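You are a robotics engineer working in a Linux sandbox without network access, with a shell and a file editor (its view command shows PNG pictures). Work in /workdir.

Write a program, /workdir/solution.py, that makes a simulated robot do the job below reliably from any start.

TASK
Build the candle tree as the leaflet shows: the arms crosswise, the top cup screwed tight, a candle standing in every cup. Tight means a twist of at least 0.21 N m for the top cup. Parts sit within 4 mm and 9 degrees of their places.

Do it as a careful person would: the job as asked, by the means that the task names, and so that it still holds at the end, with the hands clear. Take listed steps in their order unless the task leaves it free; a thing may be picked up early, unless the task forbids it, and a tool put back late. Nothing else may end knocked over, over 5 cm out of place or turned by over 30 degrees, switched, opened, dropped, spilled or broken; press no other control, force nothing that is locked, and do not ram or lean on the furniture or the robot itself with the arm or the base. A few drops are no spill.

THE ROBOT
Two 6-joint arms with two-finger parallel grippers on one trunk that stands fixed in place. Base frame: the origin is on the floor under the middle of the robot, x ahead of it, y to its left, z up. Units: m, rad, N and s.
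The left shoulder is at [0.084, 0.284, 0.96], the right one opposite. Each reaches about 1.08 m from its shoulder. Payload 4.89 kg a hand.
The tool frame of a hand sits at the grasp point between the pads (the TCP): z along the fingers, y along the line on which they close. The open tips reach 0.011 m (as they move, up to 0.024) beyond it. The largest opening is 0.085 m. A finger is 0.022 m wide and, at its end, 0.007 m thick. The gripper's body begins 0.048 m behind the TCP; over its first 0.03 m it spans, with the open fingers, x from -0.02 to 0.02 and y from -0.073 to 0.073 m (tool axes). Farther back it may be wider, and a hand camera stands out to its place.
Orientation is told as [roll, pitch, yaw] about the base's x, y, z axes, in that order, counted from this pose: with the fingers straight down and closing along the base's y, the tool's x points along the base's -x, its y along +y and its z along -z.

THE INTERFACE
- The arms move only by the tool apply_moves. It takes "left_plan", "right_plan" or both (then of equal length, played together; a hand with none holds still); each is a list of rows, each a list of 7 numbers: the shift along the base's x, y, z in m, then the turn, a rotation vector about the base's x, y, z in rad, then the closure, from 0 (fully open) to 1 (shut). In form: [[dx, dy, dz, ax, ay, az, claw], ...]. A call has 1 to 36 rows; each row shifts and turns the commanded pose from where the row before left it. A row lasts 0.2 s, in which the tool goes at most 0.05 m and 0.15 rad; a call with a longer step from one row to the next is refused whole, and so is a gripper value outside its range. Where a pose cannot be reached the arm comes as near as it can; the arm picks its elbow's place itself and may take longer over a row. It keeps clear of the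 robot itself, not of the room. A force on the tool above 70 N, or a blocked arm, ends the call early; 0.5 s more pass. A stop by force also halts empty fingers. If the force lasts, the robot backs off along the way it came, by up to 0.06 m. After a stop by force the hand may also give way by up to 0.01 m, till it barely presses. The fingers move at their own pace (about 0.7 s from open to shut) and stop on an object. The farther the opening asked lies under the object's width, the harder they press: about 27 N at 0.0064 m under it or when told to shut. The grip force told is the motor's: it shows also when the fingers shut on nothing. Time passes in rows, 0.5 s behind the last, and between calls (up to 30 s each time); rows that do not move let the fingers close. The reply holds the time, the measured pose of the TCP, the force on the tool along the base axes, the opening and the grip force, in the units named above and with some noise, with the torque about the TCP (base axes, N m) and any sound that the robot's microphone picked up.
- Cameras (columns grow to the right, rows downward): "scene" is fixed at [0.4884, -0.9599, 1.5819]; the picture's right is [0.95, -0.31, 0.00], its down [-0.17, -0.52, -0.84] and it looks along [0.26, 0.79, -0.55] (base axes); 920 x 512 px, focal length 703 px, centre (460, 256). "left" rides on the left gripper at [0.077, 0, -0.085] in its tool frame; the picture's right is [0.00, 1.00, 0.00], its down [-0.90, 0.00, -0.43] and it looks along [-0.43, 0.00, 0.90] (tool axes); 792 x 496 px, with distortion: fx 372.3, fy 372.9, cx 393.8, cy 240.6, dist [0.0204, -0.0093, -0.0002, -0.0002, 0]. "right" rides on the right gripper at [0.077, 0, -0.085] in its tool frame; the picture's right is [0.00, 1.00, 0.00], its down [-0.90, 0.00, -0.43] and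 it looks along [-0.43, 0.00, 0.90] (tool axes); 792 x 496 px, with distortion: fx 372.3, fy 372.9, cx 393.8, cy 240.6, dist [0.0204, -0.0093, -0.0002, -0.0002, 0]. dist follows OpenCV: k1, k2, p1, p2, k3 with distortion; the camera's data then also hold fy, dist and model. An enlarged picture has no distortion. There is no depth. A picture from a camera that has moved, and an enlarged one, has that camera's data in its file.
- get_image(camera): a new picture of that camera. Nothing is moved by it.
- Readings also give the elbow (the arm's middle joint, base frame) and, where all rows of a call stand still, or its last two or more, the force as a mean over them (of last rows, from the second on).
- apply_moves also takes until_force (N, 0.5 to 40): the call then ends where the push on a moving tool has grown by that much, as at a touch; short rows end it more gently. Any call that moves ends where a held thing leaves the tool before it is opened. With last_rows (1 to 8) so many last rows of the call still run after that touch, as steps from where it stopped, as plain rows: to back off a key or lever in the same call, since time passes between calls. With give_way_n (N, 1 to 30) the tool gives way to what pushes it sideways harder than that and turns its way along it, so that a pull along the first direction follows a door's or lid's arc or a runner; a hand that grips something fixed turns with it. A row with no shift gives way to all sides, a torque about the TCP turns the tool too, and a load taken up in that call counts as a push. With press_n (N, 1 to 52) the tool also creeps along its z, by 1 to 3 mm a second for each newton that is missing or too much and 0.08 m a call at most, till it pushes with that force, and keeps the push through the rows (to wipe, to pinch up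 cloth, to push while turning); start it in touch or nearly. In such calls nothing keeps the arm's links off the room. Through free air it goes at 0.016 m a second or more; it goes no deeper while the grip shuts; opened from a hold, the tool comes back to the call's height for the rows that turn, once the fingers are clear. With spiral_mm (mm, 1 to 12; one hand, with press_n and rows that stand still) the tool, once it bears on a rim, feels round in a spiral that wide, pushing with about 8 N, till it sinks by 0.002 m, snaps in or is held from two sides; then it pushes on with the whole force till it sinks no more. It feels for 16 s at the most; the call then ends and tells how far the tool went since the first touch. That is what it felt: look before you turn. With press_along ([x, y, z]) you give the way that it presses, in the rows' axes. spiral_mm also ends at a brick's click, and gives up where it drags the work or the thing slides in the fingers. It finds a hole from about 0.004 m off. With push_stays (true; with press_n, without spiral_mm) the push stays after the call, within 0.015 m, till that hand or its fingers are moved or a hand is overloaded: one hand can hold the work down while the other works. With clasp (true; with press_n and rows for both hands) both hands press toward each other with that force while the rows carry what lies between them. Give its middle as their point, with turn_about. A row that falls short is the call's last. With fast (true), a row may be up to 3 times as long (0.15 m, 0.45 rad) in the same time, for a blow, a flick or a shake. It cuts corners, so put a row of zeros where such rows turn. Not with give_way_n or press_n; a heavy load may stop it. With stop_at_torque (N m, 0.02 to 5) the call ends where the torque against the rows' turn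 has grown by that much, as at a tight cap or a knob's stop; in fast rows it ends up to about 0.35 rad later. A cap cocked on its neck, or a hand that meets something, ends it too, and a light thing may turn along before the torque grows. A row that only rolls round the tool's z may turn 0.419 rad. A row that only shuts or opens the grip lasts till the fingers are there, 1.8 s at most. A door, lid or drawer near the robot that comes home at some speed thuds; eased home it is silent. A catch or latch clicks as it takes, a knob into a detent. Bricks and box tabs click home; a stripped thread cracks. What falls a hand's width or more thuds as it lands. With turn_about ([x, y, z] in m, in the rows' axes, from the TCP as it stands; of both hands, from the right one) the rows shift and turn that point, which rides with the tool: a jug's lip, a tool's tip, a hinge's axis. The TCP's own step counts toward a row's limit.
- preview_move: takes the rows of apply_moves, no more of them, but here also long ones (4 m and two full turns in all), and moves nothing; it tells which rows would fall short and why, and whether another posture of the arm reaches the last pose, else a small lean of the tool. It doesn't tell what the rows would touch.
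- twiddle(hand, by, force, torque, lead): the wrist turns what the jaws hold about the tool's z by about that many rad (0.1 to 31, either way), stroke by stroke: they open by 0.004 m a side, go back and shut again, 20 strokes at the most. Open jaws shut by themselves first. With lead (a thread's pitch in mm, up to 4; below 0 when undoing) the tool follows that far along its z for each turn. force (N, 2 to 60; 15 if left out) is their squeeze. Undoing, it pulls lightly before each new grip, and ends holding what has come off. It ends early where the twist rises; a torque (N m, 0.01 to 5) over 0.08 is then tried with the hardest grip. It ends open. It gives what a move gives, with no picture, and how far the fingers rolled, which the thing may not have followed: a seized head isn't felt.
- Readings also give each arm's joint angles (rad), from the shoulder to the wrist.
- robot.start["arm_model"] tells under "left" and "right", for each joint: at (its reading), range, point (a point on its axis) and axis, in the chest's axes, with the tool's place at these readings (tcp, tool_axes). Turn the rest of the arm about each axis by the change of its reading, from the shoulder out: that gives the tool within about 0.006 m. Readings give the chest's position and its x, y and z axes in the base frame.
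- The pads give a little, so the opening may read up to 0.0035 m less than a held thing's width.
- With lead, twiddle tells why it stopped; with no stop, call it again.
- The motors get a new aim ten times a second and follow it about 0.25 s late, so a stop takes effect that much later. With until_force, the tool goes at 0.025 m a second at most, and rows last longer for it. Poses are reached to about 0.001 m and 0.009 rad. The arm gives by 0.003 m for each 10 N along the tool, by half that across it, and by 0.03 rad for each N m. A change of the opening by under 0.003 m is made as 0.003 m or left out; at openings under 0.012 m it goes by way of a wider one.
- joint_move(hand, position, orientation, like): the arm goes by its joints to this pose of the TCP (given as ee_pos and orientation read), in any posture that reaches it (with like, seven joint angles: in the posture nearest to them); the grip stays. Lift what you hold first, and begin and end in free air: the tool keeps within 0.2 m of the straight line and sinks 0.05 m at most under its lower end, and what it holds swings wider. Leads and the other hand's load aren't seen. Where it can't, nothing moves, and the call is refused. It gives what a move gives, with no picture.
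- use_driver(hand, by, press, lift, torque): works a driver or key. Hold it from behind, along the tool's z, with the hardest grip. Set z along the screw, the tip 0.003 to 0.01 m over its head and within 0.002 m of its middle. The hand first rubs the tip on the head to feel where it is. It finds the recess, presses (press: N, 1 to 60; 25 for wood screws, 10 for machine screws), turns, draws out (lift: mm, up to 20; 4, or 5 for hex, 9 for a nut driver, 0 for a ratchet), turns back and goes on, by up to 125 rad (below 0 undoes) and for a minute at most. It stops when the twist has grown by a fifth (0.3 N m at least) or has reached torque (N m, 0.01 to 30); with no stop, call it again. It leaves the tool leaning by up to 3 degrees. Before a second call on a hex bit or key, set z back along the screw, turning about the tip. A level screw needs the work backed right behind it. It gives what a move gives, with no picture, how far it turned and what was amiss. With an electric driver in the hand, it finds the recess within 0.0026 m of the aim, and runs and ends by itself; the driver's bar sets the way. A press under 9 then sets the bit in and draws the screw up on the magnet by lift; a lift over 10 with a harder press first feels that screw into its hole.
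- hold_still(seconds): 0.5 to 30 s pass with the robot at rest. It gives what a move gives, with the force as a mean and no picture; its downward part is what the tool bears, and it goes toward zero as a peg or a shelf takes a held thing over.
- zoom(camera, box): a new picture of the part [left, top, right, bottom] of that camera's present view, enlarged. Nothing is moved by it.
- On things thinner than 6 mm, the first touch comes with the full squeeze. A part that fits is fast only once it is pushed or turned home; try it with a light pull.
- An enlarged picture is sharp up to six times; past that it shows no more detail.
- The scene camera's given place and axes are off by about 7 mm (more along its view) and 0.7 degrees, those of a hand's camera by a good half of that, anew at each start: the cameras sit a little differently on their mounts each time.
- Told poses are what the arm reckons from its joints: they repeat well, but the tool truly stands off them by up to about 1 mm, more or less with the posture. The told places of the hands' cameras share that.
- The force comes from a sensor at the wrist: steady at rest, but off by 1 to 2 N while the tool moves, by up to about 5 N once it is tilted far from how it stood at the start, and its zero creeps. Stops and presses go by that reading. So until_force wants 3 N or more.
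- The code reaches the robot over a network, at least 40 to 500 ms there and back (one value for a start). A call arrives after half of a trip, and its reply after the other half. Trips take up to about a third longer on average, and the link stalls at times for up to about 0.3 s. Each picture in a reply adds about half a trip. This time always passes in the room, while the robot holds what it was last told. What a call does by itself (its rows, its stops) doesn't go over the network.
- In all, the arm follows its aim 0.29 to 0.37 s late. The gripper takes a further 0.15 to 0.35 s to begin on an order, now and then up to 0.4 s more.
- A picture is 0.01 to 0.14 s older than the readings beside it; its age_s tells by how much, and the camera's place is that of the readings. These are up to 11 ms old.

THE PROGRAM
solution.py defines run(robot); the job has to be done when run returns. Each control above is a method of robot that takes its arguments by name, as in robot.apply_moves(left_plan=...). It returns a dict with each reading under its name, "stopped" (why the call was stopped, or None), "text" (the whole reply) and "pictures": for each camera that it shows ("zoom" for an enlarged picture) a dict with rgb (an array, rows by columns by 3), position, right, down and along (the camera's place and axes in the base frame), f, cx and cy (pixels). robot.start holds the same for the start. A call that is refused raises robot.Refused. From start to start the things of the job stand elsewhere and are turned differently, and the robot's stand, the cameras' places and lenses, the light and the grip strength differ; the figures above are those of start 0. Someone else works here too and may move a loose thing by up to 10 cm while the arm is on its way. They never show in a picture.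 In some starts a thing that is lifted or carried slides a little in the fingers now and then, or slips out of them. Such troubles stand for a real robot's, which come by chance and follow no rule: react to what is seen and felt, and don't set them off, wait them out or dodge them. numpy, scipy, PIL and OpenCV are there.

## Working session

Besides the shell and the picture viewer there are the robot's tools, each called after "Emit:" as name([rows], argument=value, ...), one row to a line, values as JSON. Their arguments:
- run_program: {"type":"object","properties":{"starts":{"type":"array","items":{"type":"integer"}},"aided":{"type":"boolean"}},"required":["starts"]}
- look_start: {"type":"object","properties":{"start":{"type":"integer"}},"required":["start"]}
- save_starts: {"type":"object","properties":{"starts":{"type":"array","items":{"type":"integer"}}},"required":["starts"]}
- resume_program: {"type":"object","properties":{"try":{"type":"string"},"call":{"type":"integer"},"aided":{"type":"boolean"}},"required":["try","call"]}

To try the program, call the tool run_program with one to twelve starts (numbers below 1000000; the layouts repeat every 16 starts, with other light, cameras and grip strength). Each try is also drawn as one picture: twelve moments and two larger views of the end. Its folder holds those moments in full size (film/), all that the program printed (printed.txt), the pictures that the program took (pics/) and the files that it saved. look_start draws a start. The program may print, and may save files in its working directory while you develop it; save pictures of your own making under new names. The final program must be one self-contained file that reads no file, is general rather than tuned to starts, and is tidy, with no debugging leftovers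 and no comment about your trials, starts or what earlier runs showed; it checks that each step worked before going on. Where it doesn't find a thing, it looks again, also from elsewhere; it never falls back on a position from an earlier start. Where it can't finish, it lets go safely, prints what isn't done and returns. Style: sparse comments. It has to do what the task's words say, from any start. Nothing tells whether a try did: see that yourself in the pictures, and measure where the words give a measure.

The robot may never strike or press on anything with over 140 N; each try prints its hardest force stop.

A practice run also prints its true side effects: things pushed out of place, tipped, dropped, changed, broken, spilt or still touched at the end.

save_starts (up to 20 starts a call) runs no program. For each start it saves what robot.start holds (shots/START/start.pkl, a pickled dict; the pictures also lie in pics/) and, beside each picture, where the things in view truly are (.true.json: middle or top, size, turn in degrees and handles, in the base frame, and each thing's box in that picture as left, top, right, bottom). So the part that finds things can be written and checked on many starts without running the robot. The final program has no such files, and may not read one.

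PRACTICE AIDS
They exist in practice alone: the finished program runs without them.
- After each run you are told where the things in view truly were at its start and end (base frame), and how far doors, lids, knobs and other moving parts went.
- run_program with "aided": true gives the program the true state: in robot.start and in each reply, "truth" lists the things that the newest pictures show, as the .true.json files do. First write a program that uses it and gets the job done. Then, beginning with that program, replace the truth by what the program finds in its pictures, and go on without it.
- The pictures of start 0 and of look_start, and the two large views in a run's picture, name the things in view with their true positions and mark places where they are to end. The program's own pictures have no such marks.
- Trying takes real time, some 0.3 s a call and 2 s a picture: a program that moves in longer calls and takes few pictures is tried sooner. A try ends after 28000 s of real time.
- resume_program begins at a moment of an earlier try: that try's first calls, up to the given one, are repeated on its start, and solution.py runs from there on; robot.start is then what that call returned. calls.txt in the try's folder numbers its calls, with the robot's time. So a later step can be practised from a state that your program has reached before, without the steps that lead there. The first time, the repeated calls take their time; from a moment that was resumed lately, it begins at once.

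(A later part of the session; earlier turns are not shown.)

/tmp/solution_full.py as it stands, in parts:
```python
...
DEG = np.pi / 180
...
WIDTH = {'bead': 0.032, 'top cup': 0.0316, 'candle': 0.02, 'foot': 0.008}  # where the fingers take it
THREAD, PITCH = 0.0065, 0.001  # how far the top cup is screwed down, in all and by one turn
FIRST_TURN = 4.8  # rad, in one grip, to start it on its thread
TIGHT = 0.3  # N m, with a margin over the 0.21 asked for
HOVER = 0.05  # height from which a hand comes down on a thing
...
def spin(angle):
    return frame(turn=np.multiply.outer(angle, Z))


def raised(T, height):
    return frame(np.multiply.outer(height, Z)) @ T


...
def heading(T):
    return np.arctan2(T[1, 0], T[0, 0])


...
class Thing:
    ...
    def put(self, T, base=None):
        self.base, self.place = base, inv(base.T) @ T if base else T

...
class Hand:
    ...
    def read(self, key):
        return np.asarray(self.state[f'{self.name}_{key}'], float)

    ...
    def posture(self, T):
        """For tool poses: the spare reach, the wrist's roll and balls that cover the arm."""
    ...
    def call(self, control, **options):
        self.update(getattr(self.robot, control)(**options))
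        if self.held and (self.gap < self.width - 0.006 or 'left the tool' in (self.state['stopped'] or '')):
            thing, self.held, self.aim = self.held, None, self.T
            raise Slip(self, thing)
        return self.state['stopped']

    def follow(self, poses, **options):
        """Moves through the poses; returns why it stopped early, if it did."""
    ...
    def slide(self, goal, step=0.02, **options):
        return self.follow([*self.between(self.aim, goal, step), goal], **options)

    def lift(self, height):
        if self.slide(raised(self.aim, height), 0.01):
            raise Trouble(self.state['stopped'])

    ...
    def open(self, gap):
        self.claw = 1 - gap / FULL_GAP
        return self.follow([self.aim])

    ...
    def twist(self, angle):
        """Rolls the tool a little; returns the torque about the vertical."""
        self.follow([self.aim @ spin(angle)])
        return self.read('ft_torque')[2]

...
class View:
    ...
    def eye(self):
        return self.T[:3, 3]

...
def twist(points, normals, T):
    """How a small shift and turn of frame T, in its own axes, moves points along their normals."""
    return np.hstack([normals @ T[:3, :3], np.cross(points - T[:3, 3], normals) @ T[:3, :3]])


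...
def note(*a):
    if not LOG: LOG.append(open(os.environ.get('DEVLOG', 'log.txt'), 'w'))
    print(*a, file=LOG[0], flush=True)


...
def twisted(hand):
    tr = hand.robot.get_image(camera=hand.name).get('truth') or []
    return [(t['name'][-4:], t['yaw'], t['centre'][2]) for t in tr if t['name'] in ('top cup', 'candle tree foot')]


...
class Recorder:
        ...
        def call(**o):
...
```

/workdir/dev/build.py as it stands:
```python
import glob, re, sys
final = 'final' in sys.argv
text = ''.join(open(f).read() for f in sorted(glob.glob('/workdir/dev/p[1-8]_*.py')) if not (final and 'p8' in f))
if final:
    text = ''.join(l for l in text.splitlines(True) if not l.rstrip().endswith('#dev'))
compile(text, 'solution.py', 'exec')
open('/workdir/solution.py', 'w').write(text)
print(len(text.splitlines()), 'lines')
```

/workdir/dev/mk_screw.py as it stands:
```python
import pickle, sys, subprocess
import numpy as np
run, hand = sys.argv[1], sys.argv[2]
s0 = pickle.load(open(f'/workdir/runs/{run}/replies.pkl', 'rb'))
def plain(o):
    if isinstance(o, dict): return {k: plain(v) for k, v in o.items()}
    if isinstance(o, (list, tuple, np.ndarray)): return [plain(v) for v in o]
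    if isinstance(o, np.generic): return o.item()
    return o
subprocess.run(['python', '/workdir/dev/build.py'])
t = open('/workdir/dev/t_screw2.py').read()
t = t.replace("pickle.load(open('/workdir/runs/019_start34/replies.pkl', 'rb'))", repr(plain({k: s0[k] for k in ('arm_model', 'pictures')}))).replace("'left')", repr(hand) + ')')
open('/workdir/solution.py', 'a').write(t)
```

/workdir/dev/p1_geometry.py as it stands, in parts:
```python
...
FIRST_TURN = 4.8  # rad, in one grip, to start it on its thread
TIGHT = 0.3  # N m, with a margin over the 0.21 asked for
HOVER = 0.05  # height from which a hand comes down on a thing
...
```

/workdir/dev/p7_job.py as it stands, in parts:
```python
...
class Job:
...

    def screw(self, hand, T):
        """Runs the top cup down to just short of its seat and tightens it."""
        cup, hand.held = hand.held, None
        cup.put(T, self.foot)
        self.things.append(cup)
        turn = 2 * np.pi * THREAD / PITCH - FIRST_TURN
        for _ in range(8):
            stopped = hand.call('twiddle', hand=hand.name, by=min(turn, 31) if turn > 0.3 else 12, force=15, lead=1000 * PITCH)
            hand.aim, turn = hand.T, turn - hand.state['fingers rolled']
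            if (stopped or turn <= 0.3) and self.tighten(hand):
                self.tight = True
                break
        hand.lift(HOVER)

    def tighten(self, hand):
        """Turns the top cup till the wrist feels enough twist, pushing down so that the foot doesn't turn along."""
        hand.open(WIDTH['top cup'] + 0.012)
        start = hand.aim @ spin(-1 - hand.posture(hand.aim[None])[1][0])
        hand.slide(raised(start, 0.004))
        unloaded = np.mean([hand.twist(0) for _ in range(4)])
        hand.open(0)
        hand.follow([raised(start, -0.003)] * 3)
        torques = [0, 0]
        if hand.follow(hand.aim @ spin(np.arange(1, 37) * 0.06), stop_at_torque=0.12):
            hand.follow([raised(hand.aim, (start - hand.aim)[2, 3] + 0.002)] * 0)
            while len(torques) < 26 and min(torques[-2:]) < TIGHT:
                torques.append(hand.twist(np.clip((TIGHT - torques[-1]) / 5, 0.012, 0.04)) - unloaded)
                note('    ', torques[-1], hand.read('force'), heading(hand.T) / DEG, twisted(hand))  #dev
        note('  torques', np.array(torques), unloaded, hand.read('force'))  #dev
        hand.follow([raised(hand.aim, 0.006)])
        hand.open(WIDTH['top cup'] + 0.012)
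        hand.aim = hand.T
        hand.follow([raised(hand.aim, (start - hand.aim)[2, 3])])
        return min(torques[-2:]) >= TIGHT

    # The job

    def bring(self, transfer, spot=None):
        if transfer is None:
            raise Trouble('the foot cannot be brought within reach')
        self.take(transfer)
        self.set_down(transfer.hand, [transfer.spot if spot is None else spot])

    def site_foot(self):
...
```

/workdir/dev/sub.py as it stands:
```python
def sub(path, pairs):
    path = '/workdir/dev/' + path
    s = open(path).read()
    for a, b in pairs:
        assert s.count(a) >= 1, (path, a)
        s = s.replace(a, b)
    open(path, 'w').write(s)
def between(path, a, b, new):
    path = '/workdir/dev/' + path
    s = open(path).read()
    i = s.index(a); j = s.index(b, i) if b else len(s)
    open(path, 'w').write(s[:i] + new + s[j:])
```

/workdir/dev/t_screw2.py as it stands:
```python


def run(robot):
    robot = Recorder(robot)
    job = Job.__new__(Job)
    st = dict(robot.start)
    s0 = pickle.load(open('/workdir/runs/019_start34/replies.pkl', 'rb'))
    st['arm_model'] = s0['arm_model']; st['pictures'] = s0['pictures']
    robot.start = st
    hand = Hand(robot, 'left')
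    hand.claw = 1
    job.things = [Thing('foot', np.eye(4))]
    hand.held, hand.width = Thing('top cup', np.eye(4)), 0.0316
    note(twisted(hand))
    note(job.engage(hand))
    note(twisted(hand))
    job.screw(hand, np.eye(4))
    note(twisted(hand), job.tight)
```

```bash
cd /workdir && cut -c1-330 runs/020_start34/log.txt | grep -v get_image
```

```text
[('foot', -61.0, 0.822), (' cup', 9.0, 0.915)]
      #2 t=487.5 l apply n=36 {'press_n': 6} p=[0.871 0.112 0.925] F=[-3.6  2.2  4.7] M=[-0.06  0.01  0.06] gap=0.0316 
      #3 t=489.2 l apply n=11 {'until_force': 5} p=[0.871 0.112 0.925] F=[-0.9  1.1 -2.6] M=[-0.11 -0.02  0.01] gap=0.0316 ["stopped in row 5 (left hand): the force on the tool changed by as much as was asked; the commanded pose now lies on the row's line, as far along as the tool got"]
      #4 t=490.2 l apply n=1  p=[0.871 0.112 0.925] F=[-0.2  3.1 -0.5] M=[-0.12  0.03  0.  ] gap=0.0316 
  engage True [-0.2  3.1 -0.5]
True
[('foot', -61.0, 0.822), (' cup', -42.0, 0.915)]
      #6 t=556.6 l twidd n=0 {'by': 31, 'force': 15, 'lead': 1.0} p=[0.87  0.112 0.923] F=[ 0.2 -0.5 -0.1] M=[0.07 0.02 0.02] gap=0.0476 ['fingers rolled: 15.359', 'strokes: 6']
      #7 t=623.1 l twidd n=0 {'by': 20.681704496667308, 'force': 15, 'lead': 1.0} p=[0.871 0.113 0.922] F=[-0.4  0.   1. ] M=[ 0.02 -0.05  0.02] gap=0.0476 ['fingers rolled: 15.533', 'strokes: 6']
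      #8 t=653.0 l twidd n=0 {'by': 5.148704496667309, 'force': 15, 'lead': 1.0} p=[0.871 0.112 0.922] F=[-0.2  0.   0.7] M=[ 0.   -0.03  0.01] gap=0.0476 ['fingers rolled: 5.149', 'strokes: 3']
      #9 t=654.5 l apply n=1  p=[0.871 0.112 0.922] F=[-0.2  0.2  0.3] M=[-0.01 -0.03  0.  ] gap=0.0436 
      #10 t=656.6 l apply n=6  p=[0.871 0.113 0.925] F=[-0.4 -0.5  1.2] M=[ 0.05 -0.08  0.  ] gap=0.0436 
      #11 t=657.6 l apply n=1  p=[0.871 0.112 0.925] F=[-0.7 -0.3  0.9] M=[ 0.03 -0.13  0.  ] gap=0.0436 
      #12 t=658.6 l apply n=1  p=[0.871 0.112 0.925] F=[-0.6 -0.4  1.3] M=[ 0.04 -0.1   0.  ] gap=0.0436 
      #13 t=659.6 l apply n=1  p=[0.871 0.112 0.925] F=[-0.4 -0.4  1. ] M=[ 0.03 -0.07  0.01] gap=0.0436 
      #14 t=660.6 l apply n=1  p=[0.871 0.112 0.925] F=[-0.5 -0.5  1.2] M=[ 0.03 -0.08  0.  ] gap=0.0436 
      #15 t=662.0 l apply n=1  p=[0.871 0.112 0.925] F=[-0.8 -0.4  1.2] M=[ 0.03 -0.14 -0.02] gap=0.0316 
      #16 t=663.5 l apply n=3  p=[0.871 0.112 0.925] F=[-1.8  0.1 12.7] M=[ 0.06 -0.01 -0.03] gap=0.0316 
      #17 t=667.2 l apply n=36 {'stop_at_torque': 0.12} p=[0.871 0.112 0.924] F=[-1.3 -0.3  1.6] M=[ 0.04 -0.16 -0.03] gap=0.0316 ['stopped in row 10 (left hand): the torque grew by the amount asked; the commanded pose is now the measured one']
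      #18 t=668.2 l apply n=1  p=[0.871 0.112 0.924] F=[-0.5 -0.4  0.8] M=[-0.01 -0.05  0.1 ] gap=0.0316 
     0.0975 [-0.5 -0.4  0.8] 28.796437864975786 [('foot', -62.0, 0.822), (' cup', 22.0, 0.909)]
      #20 t=669.6 l apply n=1  p=[0.871 0.112 0.924] F=[ 0.2 -0.9  0.7] M=[0.11 0.   0.15] gap=0.0316 
     0.1475 [ 0.2 -0.9  0.7] 26.504606684452494 [('foot', -62.0, 0.822), (' cup', 20.0, 0.909)]
      #22 t=671.0 l apply n=1  p=[0.871 0.112 0.924] F=[ 0.4 -0.9  1.1] M=[0.14 0.02 0.18] gap=0.0316 
     0.1775 [ 0.4 -0.9  1.1] 24.900324858086158 [('foot', -62.0, 0.822), (' cup', 18.0, 0.909)]
      #24 t=672.3 l apply n=1  p=[0.871 0.112 0.924] F=[ 0.4 -1.1  1.2] M=[0.14 0.04 0.15] gap=0.0316 
     0.1475 [ 0.4 -1.1  1.2] 23.35333881123295 [('foot', -62.0, 0.822), (' cup', 17.0, 0.909)]
      #26 t=673.7 l apply n=1  p=[0.871 0.112 0.924] F=[ 0.2 -1.1  1.2] M=[0.11 0.04 0.18] gap=0.0316 
     0.1775 [ 0.2 -1.1  1.2] 21.405282307788166 [('foot', -62.0, 0.822), (' cup', 15.0, 0.909)]
      #28 t=675.0 l apply n=1  p=[0.871 0.112 0.924] F=[-0.3 -0.3  0.9] M=[ 0.04 -0.06  0.2 ] gap=0.0316 
     0.1975 [-0.3 -0.3  0.9] 20.488549835578837 [('foot', -62.0, 0.822), (' cup', 14.0, 0.909)]
      #30 t=676.4 l apply n=1  p=[0.871 0.112 0.924] F=[-0.3  0.   0.9] M=[-0.03 -0.1   0.19] gap=0.0316 
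     0.1875 [-0.3  0.   0.9] 18.998859568238668 [('foot', -62.0, 0.822), (' cup', 13.0, 0.909)]
      #32 t=677.8 l apply n=1  p=[0.871 0.112 0.924] F=[-0.2 -0.2  0.8] M=[-0.02 -0.06  0.2 ] gap=0.0316 
     0.1975 [-0.2 -0.2  0.8] 17.681056639437784 [('foot', -62.0, 0.822), (' cup', 11.0, 0.909)]
      #34 t=679.1 l apply n=1  p=[0.871 0.112 0.924] F=[-0.8  0.4  1.2] M=[-0.09 -0.15  0.2 ] gap=0.0316 
     0.1975 [-0.8  0.4  1.2] 16.878915726254643 [('foot', -62.0, 0.822), (' cup', 11.0, 0.909)]
      #36 t=680.5 l apply n=1  p=[0.871 0.112 0.924] F=[-1.  -0.7  1.3] M=[ 0.05 -0.15  0.22] gap=0.0316 
     0.2175 [-1.  -0.7  1.3] 15.503817017940666 [('foot', -62.0, 0.822), (' cup', 10.0, 0.909)]
      #38 t=681.9 l apply n=1  p=[0.871 0.112 0.924] F=[-0.3  0.2  0.7] M=[ 0.   -0.02  0.25] gap=0.0316 
     0.2475 [-0.3  0.2  0.7] 14.587084545731354 [('foot', -62.0, 0.822), (' cup', 10.0, 0.909)]
      #40 t=683.2 l apply n=1  p=[0.871 0.112 0.924] F=[-0.5 -0.4  0.7] M=[ 0.   -0.07  0.22] gap=0.0316 
     0.2175 [-0.5 -0.4  0.7] 13.899535191574364 [('foot', -62.0, 0.822), (' cup', 9.0, 0.909)]
      #42 t=684.6 l apply n=1  p=[0.871 0.112 0.924] F=[-0.6 -0.3  1.2] M=[ 0.02 -0.09  0.19] gap=0.0316 
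     0.1875 [-0.6 -0.3  1.2] 13.211985837417394 [('foot', -62.0, 0.822), (' cup', 9.0, 0.909)]
      #44 t=686.0 l apply n=1  p=[0.871 0.112 0.924] F=[-0.4 -0.5  1. ] M=[ 0.01 -0.03  0.23] gap=0.0316 
     0.2275 [-0.4 -0.5  1. ] 11.894182908616518 [('foot', -62.0, 0.822), (' cup', 8.0, 0.909)]
      #46 t=687.3 l apply n=1  p=[0.871 0.112 0.924] F=[-0.1  0.2  0.9] M=[-0.06  0.03  0.23] gap=0.0316 
     0.2275 [-0.1  0.2  0.9] 10.97745043640711 [('foot', -62.0, 0.822), (' cup', 7.0, 0.909)]
      #48 t=688.7 l apply n=1  p=[0.871 0.112 0.924] F=[-0.2 -0.3  1. ] M=[-0.02  0.    0.25] gap=0.0316 
     0.2475 [-0.2 -0.3  1. ] 10.289901082250166 [('foot', -62.0, 0.822), (' cup', 6.0, 0.909)]
      #50 t=690.1 l apply n=1  p=[0.871 0.112 0.924] F=[-0.1  0.5  0.6] M=[-0.11  0.    0.22] gap=0.0316 
     0.2175 [-0.1  0.5  0.6] 9.48776016906704 [('foot', -62.0, 0.822), (' cup', 6.0, 0.909)]
      #52 t=691.4 l apply n=1  p=[0.871 0.112 0.924] F=[-0.3  0.4  0.7] M=[-0.1  -0.06  0.25] gap=0.0316 
     0.2475 [-0.3  0.4  0.7] 8.399140358318435 [('foot', -62.0, 0.822), (' cup', 6.0, 0.909)]
      #54 t=692.8 l apply n=1  p=[0.871 0.112 0.924] F=[-0.3  0.3  0.8] M=[-0.11 -0.01  0.22] gap=0.0316 
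     0.2175 [-0.3  0.3  0.8] 7.596999445135321 [('foot', -62.0, 0.822), (' cup', 6.0, 0.909)]
      #56 t=694.2 l apply n=1  p=[0.871 0.112 0.924] F=[-0.8  0.4  1.3] M=[-0.12  0.04  0.26] gap=0.0316 
     0.2575 [-0.8  0.4  1.3] 6.680266972926042 [('foot', -62.0, 0.822), (' cup', 5.0, 0.909)]
      #58 t=695.5 l apply n=1  p=[0.871 0.112 0.924] F=[-0.2  0.   0.8] M=[-0.07 -0.02  0.26] gap=0.0316 
     0.2575 [-0.2  0.   0.8] 5.9927176187690065 [('foot', -62.0, 0.822), (' cup', 5.0, 0.909)]
      #60 t=696.9 l apply n=1  p=[0.871 0.112 0.924] F=[0.2 0.  0.5] M=[-0.08  0.03  0.29] gap=0.0316 
     0.2875 [0.2 0.  0.5] 5.419759823638189 [('foot', -62.0, 0.822), (' cup', 4.0, 0.909)]
      #62 t=698.3 l apply n=1  p=[0.871 0.112 0.924] F=[ 0.1 -0.1  0.7] M=[-0.05 -0.03  0.31] gap=0.0316 
     0.3075 [ 0.1 -0.1  0.7] 4.789506248994276 [('foot', -62.0, 0.822), (' cup', 3.0, 0.909)]
      #64 t=699.6 l apply n=1  p=[0.871 0.112 0.924] F=[0.1 0.1 1. ] M=[-0.09  0.    0.29] gap=0.0316 
     0.2875 [0.1 0.1 1. ] 4.101956894837315 [('foot', -62.0, 0.822), (' cup', 3.0, 0.909)]
  torques [0.    0.    0.098 0.147 0.177 0.147 0.177 0.198 0.188 0.198 0.198 0.217 0.247 0.217 0.188 0.228 0.228 0.247 0.217 0.247 0.217 0.258 0.258 0.287 0.307 0.287] 0.0025 [0.1 0.1 1. ]
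      #66 t=701.0 l apply n=1  p=[0.871 0.112 0.924] F=[  0.3   0.4 -12.4] M=[-0.07  0.06  0.02] gap=0.0316 
      #67 t=702.8 l apply n=1  p=[0.871 0.113 0.925] F=[-0.3  0.3  0.5] M=[-0.04 -0.06  0.02] gap=0.0436 
      #68 t=703.8 l apply n=1  p=[0.871 0.112 0.926] F=[-0.1  0.1  0.7] M=[ 0.   -0.01  0.  ] gap=0.0436 
      #69 t=733.4 l twidd n=0 {'by': 12, 'force': 15, 'lead': 1.0} p=[0.871 0.113 0.927] F=[-0.6 -0.2  1.1] M=[ 0.02 -0.08 -0.01] gap=0.048 ['fingers rolled: 0.209', 'strokes: 3', 'stopped: it turns too hard, or the strokes slip, at about 0.39 N m']
      #70 t=734.6 l apply n=1  p=[0.871 0.113 0.927] F=[-0.7 -0.3  1. ] M=[ 0.04 -0.1   0.01] gap=0.044 
      #71 t=737.8 l apply n=12  p=[0.871 0.113 0.931] F=[-0.3 -0.2  0.4] M=[ 0.03 -0.06  0.01] gap=0.044 
      #72 t=738.8 l apply n=1  p=[0.871 0.113 0.931] F=[-0.9  0.1  0.4] M=[-0.02 -0.17  0.  ] gap=0.044 
      #73 t=739.8 l apply n=1  p=[0.871 0.113 0.931] F=[-0.8 -0.1  0.5] M=[ 0.01 -0.13  0.01] gap=0.044 
      #74 t=740.8 l apply n=1  p=[0.871 0.113 0.931] F=[-0.4  0.1  0.1] M=[-0.02 -0.08  0.  ] gap=0.044 
      #75 t=741.9 l apply n=1  p=[0.871 0.113 0.931] F=[-0.6  0.4  0.3] M=[-0.07 -0.11  0.01] gap=0.044 
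      #76 t=743.3 l apply n=1  p=[0.872 0.112 0.931] F=[ 2.5 -1.9  0.7] M=[ 0.   -0.1  -0.05] gap=0.0316 
      #77 t=744.7 l apply n=3  p=[0.872 0.112 0.931] F=[ 2.8 -1.2 11.5] M=[ 0.1  -0.07  0.01] gap=0.0316 
      #78 t=745.7 l apply n=36 {'stop_at_torque': 0.12} p=[0.872 0.112 0.931] F=[-1.5 -0.5  1.4] M=[ 0.05 -0.21 -0.24] gap=0.0316 ['stopped in row 2 (left hand): the torque grew by the amount asked; the commanded pose is now the measured one']
      #79 t=746.7 l apply n=1  p=[0.872 0.112 0.931] F=[-0.4 -0.3  0.2] M=[ 0.   -0.05  0.43] gap=0.0316 
     0.425 [-0.4 -0.3  0.2] -126.88681239137269 [('foot', -62.0, 0.822), (' cup', -6.0, 0.909)]
      #81 t=748.2 l apply n=1  p=[0.872 0.112 0.931] F=[-0.6 -0.4  0.1] M=[ 0.03 -0.08  0.4 ] gap=0.0316 
     0.395 [-0.6 -0.4  0.1] -127.40247440699042 [('foot', -62.0, 0.822), (' cup', -7.0, 0.909)]
  torques [0.    0.    0.425 0.395] 0.005 [-0.6 -0.4  0.1]
      #83 t=749.6 l apply n=1  p=[0.872 0.112 0.931] F=[ -0.9  -0.8 -12.9] M=[ 0.16 -0.04  0.01] gap=0.0316 
      #84 t=751.8 l apply n=1  p=[0.872 0.112 0.931] F=[-0.5 -0.4  0.7] M=[ 0.08 -0.05  0.01] gap=0.044 
      #85 t=752.8 l apply n=1  p=[0.872 0.112 0.932] F=[-0.2 -0.2  1.2] M=[ 0.04 -0.02  0.02] gap=0.044 
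      #86 t=755.1 l apply n=7  p=[0.871 0.112 0.983] F=[-0.4  0.3  1.3] M=[-0.05 -0.05  0.  ] gap=0.044 
[('foot', -63.0, 0.822), (' cup', -7.0, 0.909)] True
```

```bash
cd /workdir && grep -h "torques" runs/01[6-9]_*/log.txt | cut -c1-250; grep -h "twidd" runs/019_*/log.txt | sed 's/.*twidd//' | cut -c1-260 | grep stopped
```

```text
  torques [0.    0.    0.155 0.165 0.185 0.215 0.145 0.225 0.235 0.155 0.325 0.365] 0.015 [ 1.4 -2.   3.5]
  torques [0.    0.    0.245 0.215 0.255 0.305 0.275 0.235 0.225 0.245 0.255 0.215 0.205 0.255 0.235 0.215 0.285 0.295 0.285 0.295 0.225 0.315 0.315] 0.015 [ 0.1 -0.2  3.4]
  torques [0.   0.   0.31 0.34] -0.01 [-1.6  0.8  6.4]
  torques [0.    0.    0.325 0.325] -0.015 [-1.8  0.9  6.5]
  torques [0.   0.   0.24 0.25 0.2  0.2  0.2  0.2  0.16 0.13 0.12 0.15 0.2  0.19 0.17 0.23 0.22 0.27 0.28 0.29 0.26 0.21 0.3  0.3 ] 0.01 [ 0.1 -0.4  4.6]
  torques [0.    0.    0.438 0.438] -0.0075 [-0.7 -1.1  5.6]
  torques [0.   0.   0.39 0.35] 0.01 [0.3 0.4 5. ]
  torques [0.    0.    0.305 0.275 0.295 0.315 0.345] 0.005 [-1.  -0.7  6.5]
  torques [0.    0.    0.258 0.217 0.258 0.237 0.268 0.217 0.328 0.307] 0.0025 [ 1.5 -2.1  6.2]
  torques [0.    0.    0.145 0.115 0.155 0.205 0.215 0.205 0.205 0.245 0.215 0.305 0.255 0.295 0.365 0.385] 0.005 [-2.1  1.3  4.3]
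  torques [0.    0.    0.247 0.268 0.318 0.347] 0.0025 [-0.6  0.1  5.7]
 n=0 {'by': 31, 'force': 15, 'lead': 1.0} p=[0.769 0.025 0.922] F=[0.1 0.4 0.2] M=[-0.05  0.01  0.01] gap=0.0481 ['fingers rolled: 6.528', 'strokes: 6', 'stopped: it turns too hard, or the strokes slip, at about 0.48 N m']
 n=0 {'by': 31, 'force': 15, 'lead': 1.0} p=[0.871 0.113 0.922] F=[-0.5  0.   0.6] M=[ 0.02 -0.09  0.01] gap=0.0476 ['fingers rolled: 7.313', 'strokes: 6', 'stopped: it turns too hard, or the strokes slip, at about 0.45 N m']
 n=0 {'by': 31, 'force': 15, 'lead': 1.0} p=[0.792 0.063 0.92 ] F=[-0.8  0.4  0.5] M=[-0.06 -0.11  0.  ] gap=0.048 ['fingers rolled: 6.44', 'strokes: 5', 'stopped: it turns too hard, or the strokes slip, at about 0.40 N m']
 n=0 {'by': 31, 'force': 15, 'lead': 1.0} p=[0.685 0.149 0.925] F=[-0.3  0.7  0.3] M=[-0.08 -0.07 -0.01] gap=0.0475 ['fingers rolled: 6.754', 'strokes: 6', 'stopped: it turns too hard, or the strokes slip, at about 0.48 N m']
 n=0 {'by': 31, 'force': 15, 'lead': 1.0} p=[0.843 0.034 0.92 ] F=[ 1.2 -0.4  1. ] M=[0.06 0.15 0.01] gap=0.0473 ['fingers rolled: 6.789', 'strokes: 6', 'stopped: it turns too hard, or the strokes slip, at about 0.39 N m']
 n=0 {'by': 31, 'force': 15, 'lead': 1.0} p=[0.736 0.089 0.919] F=[-0.1  0.1 -0.3] M=[ 0.   -0.03 -0.01] gap=0.048 ['fingers rolled: 6.44', 'strokes: 6', 'stopped: it turns too hard, or the strokes slip, at about 0.38 N m']
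 n=0 {'by': 31, 'force': 15, 'lead': 1.0} p=[ 0.845 -0.043  0.922] F=[ 1.1  0.3 -0.3] M=[-0.07  0.16  0.01] gap=0.0477 ['fingers rolled: 6.772', 'strokes: 6', 'stopped: it turns too hard, or the strokes slip, at about 0.48 N m']
 n=0 {'by': 31, 'force': 15, 'lead': 1.0} p=[ 0.797 -0.007  0.92 ] F=[-0.4  0.   0.7] M=[-0.01 -0.06  0.01] gap=0.0476 ['fingers rolled: 6.685', 'strokes: 5', 'stopped: it turns too hard, or the strokes slip, at about 0.42 N m']
 n=0 {'by': 31, 'force': 15, 'lead': 1.0} p=[ 0.646 -0.142  0.921] F=[-0.6 -0.2  0.7] M=[ 0.02 -0.08  0.  ] gap=0.0475 ['fingers rolled: 6.458', 'strokes: 5', 'stopped: it turns too hard, or the strokes slip, at about 0.41 N m']
 n=0 {'by': 31, 'force': 15, 'lead': 1.0} p=[0.695 0.052 0.924] F=[-0.4  1.3 -0.4] M=[-0.21 -0.06  0.  ] gap=0.0472 ['fingers rolled: 6.51', 'strokes: 6', 'stopped: it turns too hard, or the strokes slip, at about 0.49 N m']
 n=0 {'by': 31, 'force': 15, 'lead': 1.0} p=[0.812 0.12  0.921] F=[ 0.3 -0.7 -0.1] M=[0.09 0.04 0.  ] gap=0.0477 ['fingers rolled: 6.545', 'strokes: 6', 'stopped: it turns too hard, or the strokes slip, at about 0.47 N m']
```

```bash
cd /workdir && for d in runs/019_*; do echo $d; grep -n -B3 -A8 "  torques" $d/log.txt | grep -E "tree|placed" | cut -c1-130; grep -E "press_n': 6|twidd" $d/log.txt | cut -c1-150; done
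```

```text
runs/019_start32
430-  tree [('foot', 0.76, [-0.4, -0.4, -0.0], 1.8), ('bead', 0.38, [-0.0, 0.0, -0.0], -0.0), ('long arm', 0.72, [-0.1, 0.8, 0.0],
431-  placed 0.74 [err [ 0.4 -0.4  0.1] lean 0.1 true 0]
      #215 t=517.5 l apply n=36 {'press_n': 6} p=[0.769 0.025 0.925] F=[-0.1  2.6  5.4] M=[-0.25  0.04  0.06] gap=0.032 
      #219 t=589.4 l twidd n=0 {'by': 31, 'force': 15, 'lead': 1.0} p=[0.77  0.025 0.924] F=[-0.1 -0.1  0.2] M=[ 0.03 -0.01  0.  ] gap=0.0481 ['finger
      #220 t=656.3 l twidd n=0 {'by': 31, 'force': 15, 'lead': 1.0} p=[0.769 0.025 0.922] F=[ 0.1 -0.4  0.1] M=[0.06 0.02 0.02] gap=0.0481 ['fingers r
      #221 t=713.1 l twidd n=0 {'by': 31, 'force': 15, 'lead': 1.0} p=[0.769 0.025 0.922] F=[0.1 0.4 0.2] M=[-0.05  0.01  0.01] gap=0.0481 ['fingers r
runs/019_start34
415-  tree [('foot', 0.71, [0.2, 0.6, -0.1], -3.9), ('long arm', 0.58, [-0.1, -0.0, -0.0], 0.1), ('medium arm', 0.79, [-0.1, -0.1,
416-  placed 0.75 [err [-0.3 -0.9  0.3] lean 0.1 true 0]
      #196 t=487.1 l apply n=36 {'press_n': 6} p=[0.871 0.112 0.925] F=[-3.2  2.7  4.4] M=[-0.11  0.03  0.05] gap=0.0316 
      #200 t=557.5 l twidd n=0 {'by': 31, 'force': 15, 'lead': 1.0} p=[0.872 0.112 0.923] F=[-0.1 -0.6 -0.2] M=[0.07 0.   0.02] gap=0.0476 ['fingers r
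      #201 t=623.8 l twidd n=0 {'by': 31, 'force': 15, 'lead': 1.0} p=[0.872 0.112 0.922] F=[-0.6  0.6  0.6] M=[-0.08 -0.08  0.  ] gap=0.0476 ['finger
      #202 t=681.2 l twidd n=0 {'by': 31, 'force': 15, 'lead': 1.0} p=[0.871 0.113 0.922] F=[-0.5  0.   0.6] M=[ 0.02 -0.09  0.01] gap=0.0476 ['finger
runs/019_start35
365-  tree [('foot', 0.74, [-0.8, 0.3, -0.1], 3.7), ('bead', 0.33, [-0.3, 0.2, -0.0], -0.0), ('long arm', 0.61, [0.9, -0.9, 0.1], 
366-  placed 0.75 [err [-0.8 -0.6  0.8] lean 0.1 true 0]
      #172 t=458.5 l apply n=36 {'press_n': 6} p=[0.792 0.063 0.926] F=[-1.2  2.8  5.1] M=[-0.18 -0.04  0.05] gap=0.0316 
      #176 t=531.3 l twidd n=0 {'by': 31, 'force': 15, 'lead': 1.0} p=[0.791 0.063 0.923] F=[-0.8  0.6  0.1] M=[-0.09 -0.13  0.  ] gap=0.048 ['fingers
      #177 t=599.0 l twidd n=0 {'by': 31, 'force': 15, 'lead': 1.0} p=[0.791 0.063 0.921] F=[-0.5  0.5  0.5] M=[-0.08 -0.07  0.  ] gap=0.048 ['fingers
      #178 t=646.6 l twidd n=0 {'by': 31, 'force': 15, 'lead': 1.0} p=[0.792 0.063 0.92 ] F=[-0.8  0.4  0.5] M=[-0.06 -0.11  0.  ] gap=0.048 ['fingers
runs/019_start37
345-  tree [('foot', 0.73, [-0.5, 0.1, 0.0], -2.2), ('long arm', 0.74, [0.3, -0.4, 0.1], 0.2), ('bead', 0.38, [-0.5, -0.3, -0.0], 
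346-  placed 0.77 [err [-0.1 -0.1  1.2] lean 0.1 true 0]
      #167 t=422.6 l apply n=36 {'press_n': 6} p=[0.685 0.149 0.926] F=[-2.4  3.9  5.2] M=[-0.26 -0.03  0.03] gap=0.0315 
      #171 t=494.4 l twidd n=0 {'by': 31, 'force': 15, 'lead': 1.0} p=[0.684 0.149 0.926] F=[-0.3  0.   0.1] M=[ 0.01 -0.09 -0.01] gap=0.0475 ['finger
      #172 t=562.8 l twidd n=0 {'by': 31, 'force': 15, 'lead': 1.0} p=[0.685 0.149 0.925] F=[ 0.4 -0.1  0.3] M=[0.02 0.02 0.  ] gap=0.0475 ['fingers r
      #173 t=620.5 l twidd n=0 {'by': 31, 'force': 15, 'lead': 1.0} p=[0.685 0.149 0.925] F=[-0.3  0.7  0.3] M=[-0.08 -0.07 -0.01] gap=0.0475 ['finger
runs/019_start38
398-  tree [('foot', 0.72, [-0.4, 0.1, 0.1], 1.7), ('bead', 0.38, [-0.4, 0.1, -0.0], 0.0), ('long arm', 0.69, [0.9, 0.1, -0.0], 0.
399-  placed 0.75 [err [ 0.   0.9 -0.3] lean 0.2 true 0]
      #190 t=456.1 l apply n=36 {'press_n': 6} p=[0.843 0.034 0.924] F=[-2.4  3.2  5.9] M=[-0.15  0.14  0.04] gap=0.0316 
      #194 t=528.0 l twidd n=0 {'by': 31, 'force': 15, 'lead': 1.0} p=[0.843 0.034 0.923] F=[ 0.2 -0.4  0.7] M=[ 0.03  0.02 -0.01] gap=0.0476 ['finger
      #195 t=595.3 l twidd n=0 {'by': 31, 'force': 15, 'lead': 1.0} p=[0.843 0.034 0.921] F=[ 0.3 -0.5  0.6] M=[0.09 0.02 0.  ] gap=0.0476 ['fingers r
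      #196 t=651.7 l twidd n=0 {'by': 31, 'force': 15, 'lead': 1.0} p=[0.843 0.034 0.92 ] F=[ 1.2 -0.4  1. ] M=[0.06 0.15 0.01] gap=0.0473 ['fingers r
runs/019_start40
      #201 t=467.7 r apply n=36 {'press_n': 6} p=[ 0.817 -0.003  0.924] F=[5.6 0.6 5.7] M=[-0.39 -0.18  0.01] gap=0.0317 
runs/019_start41
345-  tree [('foot', 0.73, [0.2, -0.5, -0.3], 0.6), ('bead', 0.34, [-0.2, -0.2, -0.0], -0.0), ('long arm', 0.79, [0.0, 0.2, -0.1],
346-  placed 0.74 [err [1.4 0.3 0.3] lean 0.1 true 0]
      #167 t=445.3 r apply n=36 {'press_n': 6} p=[0.735 0.089 0.925] F=[-3.5  3.2  4.2] M=[-0.07 -0.04 -0.01] gap=0.0317 
      #171 t=514.9 r twidd n=0 {'by': 31, 'force': 15, 'lead': 1.0} p=[0.736 0.089 0.923] F=[0.  0.3 0.1] M=[-0.03  0.    0.  ] gap=0.048 ['fingers ro
      #172 t=580.4 r twidd n=0 {'by': 31, 'force': 15, 'lead': 1.0} p=[0.737 0.09  0.92 ] F=[-0.2 -0.4  0.1] M=[ 0.06 -0.04  0.  ] gap=0.0475 ['finger
      #173 t=635.3 r twidd n=0 {'by': 31, 'force': 15, 'lead': 1.0} p=[0.736 0.089 0.919] F=[-0.1  0.1 -0.3] M=[ 0.   -0.03 -0.01] gap=0.048 ['fingers
runs/019_start42
446-  tree [('foot', 0.73, [0.9, 0.6, -0.1], 1.1), ('long arm', 0.7, [0.1, 0.2, -0.0], 0.2), ('bead', 0.4, [0.3, -0.2, 0.0], -0.0)
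447-  placed 0.74 [err [-0.4  0.2  2. ] lean 0.1 true 0]
      #230 t=567.4 r apply n=36 {'press_n': 6} p=[ 0.845 -0.043  0.927] F=[-4.8 -2.2  4.7] M=[-0.11  0.13  0.02] gap=0.0314 
      #234 t=637.4 r twidd n=0 {'by': 31, 'force': 15, 'lead': 1.0} p=[ 0.844 -0.043  0.925] F=[ 0.7  0.2 -0.7] M=[-0.03  0.09  0.  ] gap=0.0477 ['fin
      #235 t=704.4 r twidd n=0 {'by': 31, 'force': 15, 'lead': 1.0} p=[ 0.845 -0.044  0.923] F=[ 0.3  0.5 -0.9] M=[-0.1   0.03  0.02] gap=0.0477 ['fin
      #236 t=761.0 r twidd n=0 {'by': 31, 'force': 15, 'lead': 1.0} p=[ 0.845 -0.043  0.922] F=[ 1.1  0.3 -0.3] M=[-0.07  0.16  0.01] gap=0.0477 ['fin
runs/019_start43
391-  tree [('foot', 0.76, [-0.3, -0.5, 0.0], 1.2), ('long arm', 0.77, [-0.1, -0.1, 0.0], 0.3), ('bead', 0.38, [0.2, 0.4, -0.0], -
392-  placed 0.76 [err [1.8 0.7 0.7] lean 0.0 true 0]
      #195 t=440.5 r apply n=36 {'press_n': 6} p=[ 0.796 -0.007  0.926] F=[-1.7  1.9  3.7] M=[-0.24 -0.13  0.06] gap=0.032 
      #199 t=510.8 r twidd n=0 {'by': 31, 'force': 15, 'lead': 1.0} p=[ 0.798 -0.006  0.924] F=[-0.7 -0.1  1. ] M=[ 0.   -0.11  0.  ] gap=0.0479 ['fin
      #200 t=576.0 r twidd n=0 {'by': 31, 'force': 15, 'lead': 1.0} p=[ 0.797 -0.007  0.921] F=[-0.9 -0.6  0.6] M=[ 0.09 -0.14  0.  ] gap=0.0479 ['fin
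      #201 t=623.9 r twidd n=0 {'by': 31, 'force': 15, 'lead': 1.0} p=[ 0.797 -0.007  0.92 ] F=[-0.4  0.   0.7] M=[-0.01 -0.06  0.01] gap=0.0476 ['fin
runs/019_start45
396-  tree [('foot', 0.75, [-0.8, 0.5, -0.0], -0.9), ('long arm', 0.78, [0.1, -0.2, 0.1], 0.4), ('bead', 0.41, [-0.1, -0.0, -0.0],
397-  placed 0.75 [err [ 2.2 -0.2  0.1] lean 0.1 true 0]
      #196 t=461.4 r apply n=36 {'press_n': 6} p=[ 0.646 -0.142  0.925] F=[-1.7  3.1  4.3] M=[-0.19  0.    0.03] gap=0.0317 
      #200 t=532.2 r twidd n=0 {'by': 31, 'force': 15, 'lead': 1.0} p=[ 0.647 -0.142  0.924] F=[-0.5 -0.1 -0.1] M=[ 0.02 -0.06 -0.01] gap=0.0479 ['fin
      #201 t=596.4 r twidd n=0 {'by': 31, 'force': 15, 'lead': 1.0} p=[ 0.646 -0.142  0.922] F=[-0.6 -1.1  0.6] M=[ 0.16 -0.07  0.02] gap=0.0479 ['fin
      #202 t=643.6 r twidd n=0 {'by': 31, 'force': 15, 'lead': 1.0} p=[ 0.646 -0.142  0.921] F=[-0.6 -0.2  0.7] M=[ 0.02 -0.08  0.  ] gap=0.0475 ['fin
runs/019_start46
441-  tree [('foot', 0.74, [0.2, 0.6, -0.1], 1.3), ('bead', 0.36, [-0.2, 0.2, -0.0], 0.0), ('long arm', 0.77, [-0.1, -0.3, 0.0], 0
442-  placed 0.76 [err [ 0.1 -0.4  1. ] lean 0.1 true 0]
      #222 t=555.6 l apply n=36 {'press_n': 6} p=[0.693 0.051 0.926] F=[-2.7  5.1  4.1] M=[-0.48 -0.11  0.03] gap=0.032 
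      #226 t=629.6 l twidd n=0 {'by': 31, 'force': 15, 'lead': 1.0} p=[0.694 0.052 0.924] F=[-0.7  0.8 -0.5] M=[-0.13 -0.1   0.  ] gap=0.0475 ['finger
      #227 t=699.5 l twidd n=0 {'by': 31, 'force': 15, 'lead': 1.0} p=[0.694 0.053 0.923] F=[-1.  1.  0.] M=[-0.17 -0.13 -0.01] gap=0.0475 ['fingers r
      #228 t=756.9 l twidd n=0 {'by': 31, 'force': 15, 'lead': 1.0} p=[0.695 0.052 0.924] F=[-0.4  1.3 -0.4] M=[-0.21 -0.06  0.  ] gap=0.0472 ['finger
runs/019_start47
375-  tree [('foot', 0.75, [0.2, 0.3, -0.1], 0.2), ('long arm', 0.71, [-0.3, 0.4, 0.0], 0.2), ('medium arm', 0.76, [-0.0, -0.0, -0
376-  placed 0.73 [err [-0.4 -0.1  1.2] lean 0.1 true 0]
      #183 t=422.2 l apply n=36 {'press_n': 6} p=[0.811 0.12  0.926] F=[0.  3.  3.9] M=[-0.22  0.14  0.03] gap=0.0317 
      #187 t=493.0 l twidd n=0 {'by': 31, 'force': 15, 'lead': 1.0} p=[0.811 0.119 0.924] F=[ 0.1 -0.2 -0.2] M=[ 0.04  0.   -0.01] gap=0.0477 ['finger
      #188 t=560.1 l twidd n=0 {'by': 31, 'force': 15, 'lead': 1.0} p=[0.812 0.12  0.922] F=[ 0.6  0.  -0.2] M=[ 0.01  0.09 -0.01] gap=0.0477 ['finger
      #189 t=616.9 l twidd n=0 {'by': 31, 'force': 15, 'lead': 1.0} p=[0.812 0.12  0.921] F=[ 0.3 -0.7 -0.1] M=[0.09 0.04 0.  ] gap=0.0477 ['fingers r
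```

```bash
cd /workdir && python - <<'EOF'
exec(open('dev/sub.py').read())
between('p7_job.py', "    def screw(self, hand, T):", "    # The job", '''    def screw(self, hand, T):
        """Runs the top cup down to just short of its seat and tightens it."""
        cup, hand.held = hand.held, None
        seated = T @ inv(cup.place)
        cup.put(T, self.foot)
        self.things.append(cup)
        turn = 2 * np.pi * THREAD / PITCH - FIRST_TURN
        for _ in range(8):
            stopped = hand.call('twiddle', hand=hand.name, by=min(turn, 31) if turn > 0.3 else 12, force=15, lead=1000 * PITCH)
            hand.aim, turn = hand.T, turn - hand.state['fingers rolled']
            if (stopped or turn <= 0.3) and self.tighten(hand, seated[2, 3] + 0.005):
                self.tight = True
                break
        hand.lift(HOVER)

    def tighten(self, hand, level):
        """Turns the top cup till the wrist feels enough twist, pushing down so that the foot doesn't turn along."""
        hand.open(WIDTH['top cup'] + 0.012)
        hand.slide(raised(hand.aim, level - hand.aim[2, 3]) @ spin(-2 - hand.posture(hand.aim[None])[1][0]))
        unloaded = np.mean([hand.twist(0) for _ in range(4)])
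        hand.open(0)
        hand.follow([raised(hand.aim, -0.008)])
        torques = [0, 0]
        while len(torques) < 36 and min(torques[-2:]) < TIGHT:
            torques.append(hand.twist(np.clip(TIGHT - torques[-1], 0.03, 0.12)) - unloaded)
            note('    ', torques[-1], hand.read('force'), heading(hand.T) / DEG, twisted(hand))  #dev
        note('  torques', np.array(torques), unloaded, hand.read('force'))  #dev
        hand.follow([raised(hand.aim, 0.008)])
        hand.open(WIDTH['top cup'] + 0.012)
        return min(torques[-2:]) >= TIGHT

''')
sub('t_screw2.py', [("job.screw(hand, np.eye(4))", "job.screw(hand, raised(hand.T, -0.0062))")])
EOF
python dev/mk_screw.py 019_start42 right; grep -A1 "^truly" runs/019_start42/*.txt | head -3 | cut -c1-200
```

```text
1601 lines
```

Emit:
resume_program(try="019_start42", call=229, aided=true)

```text
start 42: the program ran to its end; ended at 768 s after 52 calls; force stops 0; side effects: none; picture: runs/021_start42/film.png
truly, at the start (base frame, m): candle tree foot middle [0.892, -0.02, 0.822], turned -126.0 degrees; birch bead middle [0.831, 0.15, 0.754], turned -160.0 degrees; long arm middle [0.653, 0.033, 0.753], turned -113.0 degrees; birch bead middle [0.922, 0.313, 0.754], turned -156.0 degrees; medium arm middle [0.687, 0.319, 0.753], turned 126.0 degrees; birch bead middle [0.756, -0.117, 0.754], turned 172.0 degrees; short arm middle [0.888, 0.212, 0.753], turned -172.0 degrees; beeswax candle middle [0.802, -0.236, 0.788], turned -90.0 degrees; beeswax candle middle [0.802, -0.292, 0.788], turned -90.0 degrees; beeswax candle middle [0.802, -0.348, 0.788], turned -90.0 degrees; beeswax candle middle [0.802, -0.404, 0.788], turned -90.0 degrees; beeswax candle middle [0.858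, -0.264, 0.788], turned -90.0 degrees; beeswax candle middle [0.858, -0.32, 0.788], turned -90.0 degrees; beeswax candle middle [0.858, -0.376, 0.788], turned -90.0 degrees; top cup middle [0.852, -0.166, 0.757], turned -157.0 degrees
truly, at the end (base frame, m): candle tree foot middle [0.845, -0.043, 0.822], turned -124.0 degrees; birch bead middle [0.844, -0.043, 0.826], turned -133.0 degrees; long arm middle [0.844, -0.043, 0.813], turned 144.0 degrees; birch bead middle [0.844, -0.043, 0.866], turned -178.0 degrees; medium arm middle [0.845, -0.043, 0.853], turned 52.0 degrees; birch bead middle [0.845, -0.043, 0.786], turned 177.0 degrees; short arm middle [0.845, -0.043, 0.893], turned 140.0 degrees; beeswax candle middle [0.802, -0.236, 0.788], turned -90.0 degrees; beeswax candle middle [0.802, -0.292, 0.788], turned -90.0 degrees; beeswax candle middle [0.802, -0.348, 0.788], turned -90.0 degrees; beeswax candle middle [0.802, -0.404, 0.788], turned -90.0 degrees; beeswax candle middle [0.858, -0.264, 0.788], turned -90.0 degrees; beeswax candle middle [0.858, -0.32, 0.788], turned -90.0 degrees; beeswax candle middle [0.858, -0.376, 0.788], turned -90.0 degrees; top cup middle [0.845, -0.043, 0.909], turned -20.0 degrees; leaflet middle [1.101, 0.042, 0.873], turned -87.0 degrees
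```

```bash
cd /workdir && cut -c1-230 runs/021_start42/log.txt | grep -v get_image | grep -v "r apply n=1  "
```

```text
[('foot', -123.0, 0.823), (' cup', -9.0, 0.916)]
      #2 t=567.7 r apply n=36 {'press_n': 6} p=[ 0.846 -0.043  0.927] F=[-5.  -2.1  4.3] M=[-0.1   0.06  0.02] gap=0.0314 
      #3 t=569.4 r apply n=11 {'until_force': 5} p=[ 0.846 -0.043  0.927] F=[-2.6 -0.6 -2.4] M=[-0.11  0.15  0.01] gap=0.0314 ["stopped in row 5 (right hand): the force on the tool changed by as much as was asked; the commanded po
  engage True [-3.1 -1.2 -1.7]
True
[('foot', -124.0, 0.823), (' cup', -58.0, 0.916)]
      #6 t=636.2 r twidd n=0 {'by': 31, 'force': 15, 'lead': 1.0} p=[ 0.844 -0.043  0.926] F=[ 0.1 -0.1 -0.7] M=[ 0.    0.   -0.01] gap=0.0477 ['fingers rolled: 15.359', 'strokes: 6']
      #7 t=702.6 r twidd n=0 {'by': 20.681704496667308, 'force': 15, 'lead': 1.0} p=[ 0.844 -0.043  0.923] F=[ 1.3  0.4 -0.4] M=[-0.07  0.19  0.01] gap=0.0477 ['fingers rolled: 15.708', 'strokes: 6']
      #8 t=732.1 r twidd n=0 {'by': 4.973704496667308, 'force': 15, 'lead': 1.0} p=[ 0.844 -0.043  0.923] F=[ 1.1 -0.1 -0.1] M=[-0.02  0.17  0.01] gap=0.0477 ['fingers rolled: 4.974', 'strokes: 3']
      #10 t=736.0 r apply n=7  p=[ 0.844 -0.043  0.927] F=[ 0.5  0.3 -0.9] M=[-0.06  0.08  0.  ] gap=0.0437 
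     0.035 [-2.  -3.2 13.5] 143.78906734773196 [('foot', -124.0, 0.822), (' cup', 33.0, 0.909)]
     0.035 [ 0.  -0.8 13.1] 137.02816536518824 [('foot', -124.0, 0.822), (' cup', 26.0, 0.909)]
     0.035 [-0.8 -1.  12.6] 129.9807844850791 [('foot', -124.0, 0.822), (' cup', 19.0, 0.909)]
     0.055 [-0.4 -1.4 13. ] 123.27717828204851 [('foot', -124.0, 0.822), (' cup', 12.0, 0.909)]
     0.055 [-0.1  0.  14.4] 116.40168474047863 [('foot', -124.0, 0.822), (' cup', 6.0, 0.909)]
     0.095 [-1.3 -0.7 13.6] 109.4688954193957 [('foot', -124.0, 0.822), (' cup', -1.0, 0.909)]
     0.185 [-0.9 -1.4 13.4] 102.70799343685195 [('foot', -124.0, 0.822), (' cup', -8.0, 0.909)]
     0.255 [-0.7  0.  11.8] 96.17627457236055 [('foot', -124.0, 0.822), (' cup', -13.0, 0.909)]
     0.265 [-1.4 -1.1 12. ] 93.82714761232417 [('foot', -124.0, 0.822), (' cup', -15.0, 0.909)]
     0.305 [-1.  -1.  11.5] 91.64990799082706 [('foot', -124.0, 0.822), (' cup', -17.0, 0.909)]
     0.285 [-0.2 -0.9 11.4] 89.98833038494767 [('foot', -124.0, 0.822), (' cup', -18.0, 0.909)]
     0.325 [ 0.3 -0.6 11.6] 88.49864011760755 [('foot', -124.0, 0.822), (' cup', -19.0, 0.909)]
     0.245 [-0.3 -1.2 11.3] 86.77976673221507 [('foot', -124.0, 0.822), (' cup', -20.0, 0.909)]
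     0.285 [0.  0.2 9.1] 83.28472418191704 [('foot', -124.0, 0.822), (' cup', -20.0, 0.909)]
     0.305 [-1.1 -1.2  8.7] 81.56585079652459 [('foot', -124.0, 0.822), (' cup', -20.0, 0.909)]
     0.325 [ 0.3 -0.8  9.1] 79.96156897015827 [('foot', -124.0, 0.822), (' cup', -20.0, 0.909)]
  torques [0.    0.    0.035 0.035 0.035 0.055 0.055 0.095 0.185 0.255 0.265 0.305 0.285 0.325 0.245 0.285 0.305 0.325] 0.005 [ 0.3 -0.8  9.1]
      #51 t=767.9 r apply n=7  p=[ 0.844 -0.043  0.976] F=[ 1.1  1.  -0.8] M=[-0.16  0.16 -0.01] gap=0.044 
[('foot', -124.0, 0.822), (' cup', -20.0, 0.909)] True
```

```bash
cd /workdir && python - <<'EOF'
exec(open('dev/sub.py').read())
between('p7_job.py', "        hand.follow([raised(hand.aim, -0.008)])\n        torques", "    # The job", '''        hand.follow([raised(hand.aim, -0.006)])
        torques = np.zeros(1)
        while len(torques) < 36 and (torques > TIGHT).sum() < 5:
            torques = np.append(torques, hand.twist(0.12 if torques[-1] < 0.2 else 0.04) - unloaded)
        note('  torques', torques, unloaded, hand.read('force'))  #dev
        hand.follow([raised(hand.aim, 0.006)])
        hand.open(WIDTH['top cup'] + 0.012)
        return (torques > TIGHT).sum() == 5

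''')
sub('p1_geometry.py', [("TIGHT = 0.3  #", "TIGHT = 0.26  #")])
EOF
python dev/build.py
```

```text
1600 lines
```

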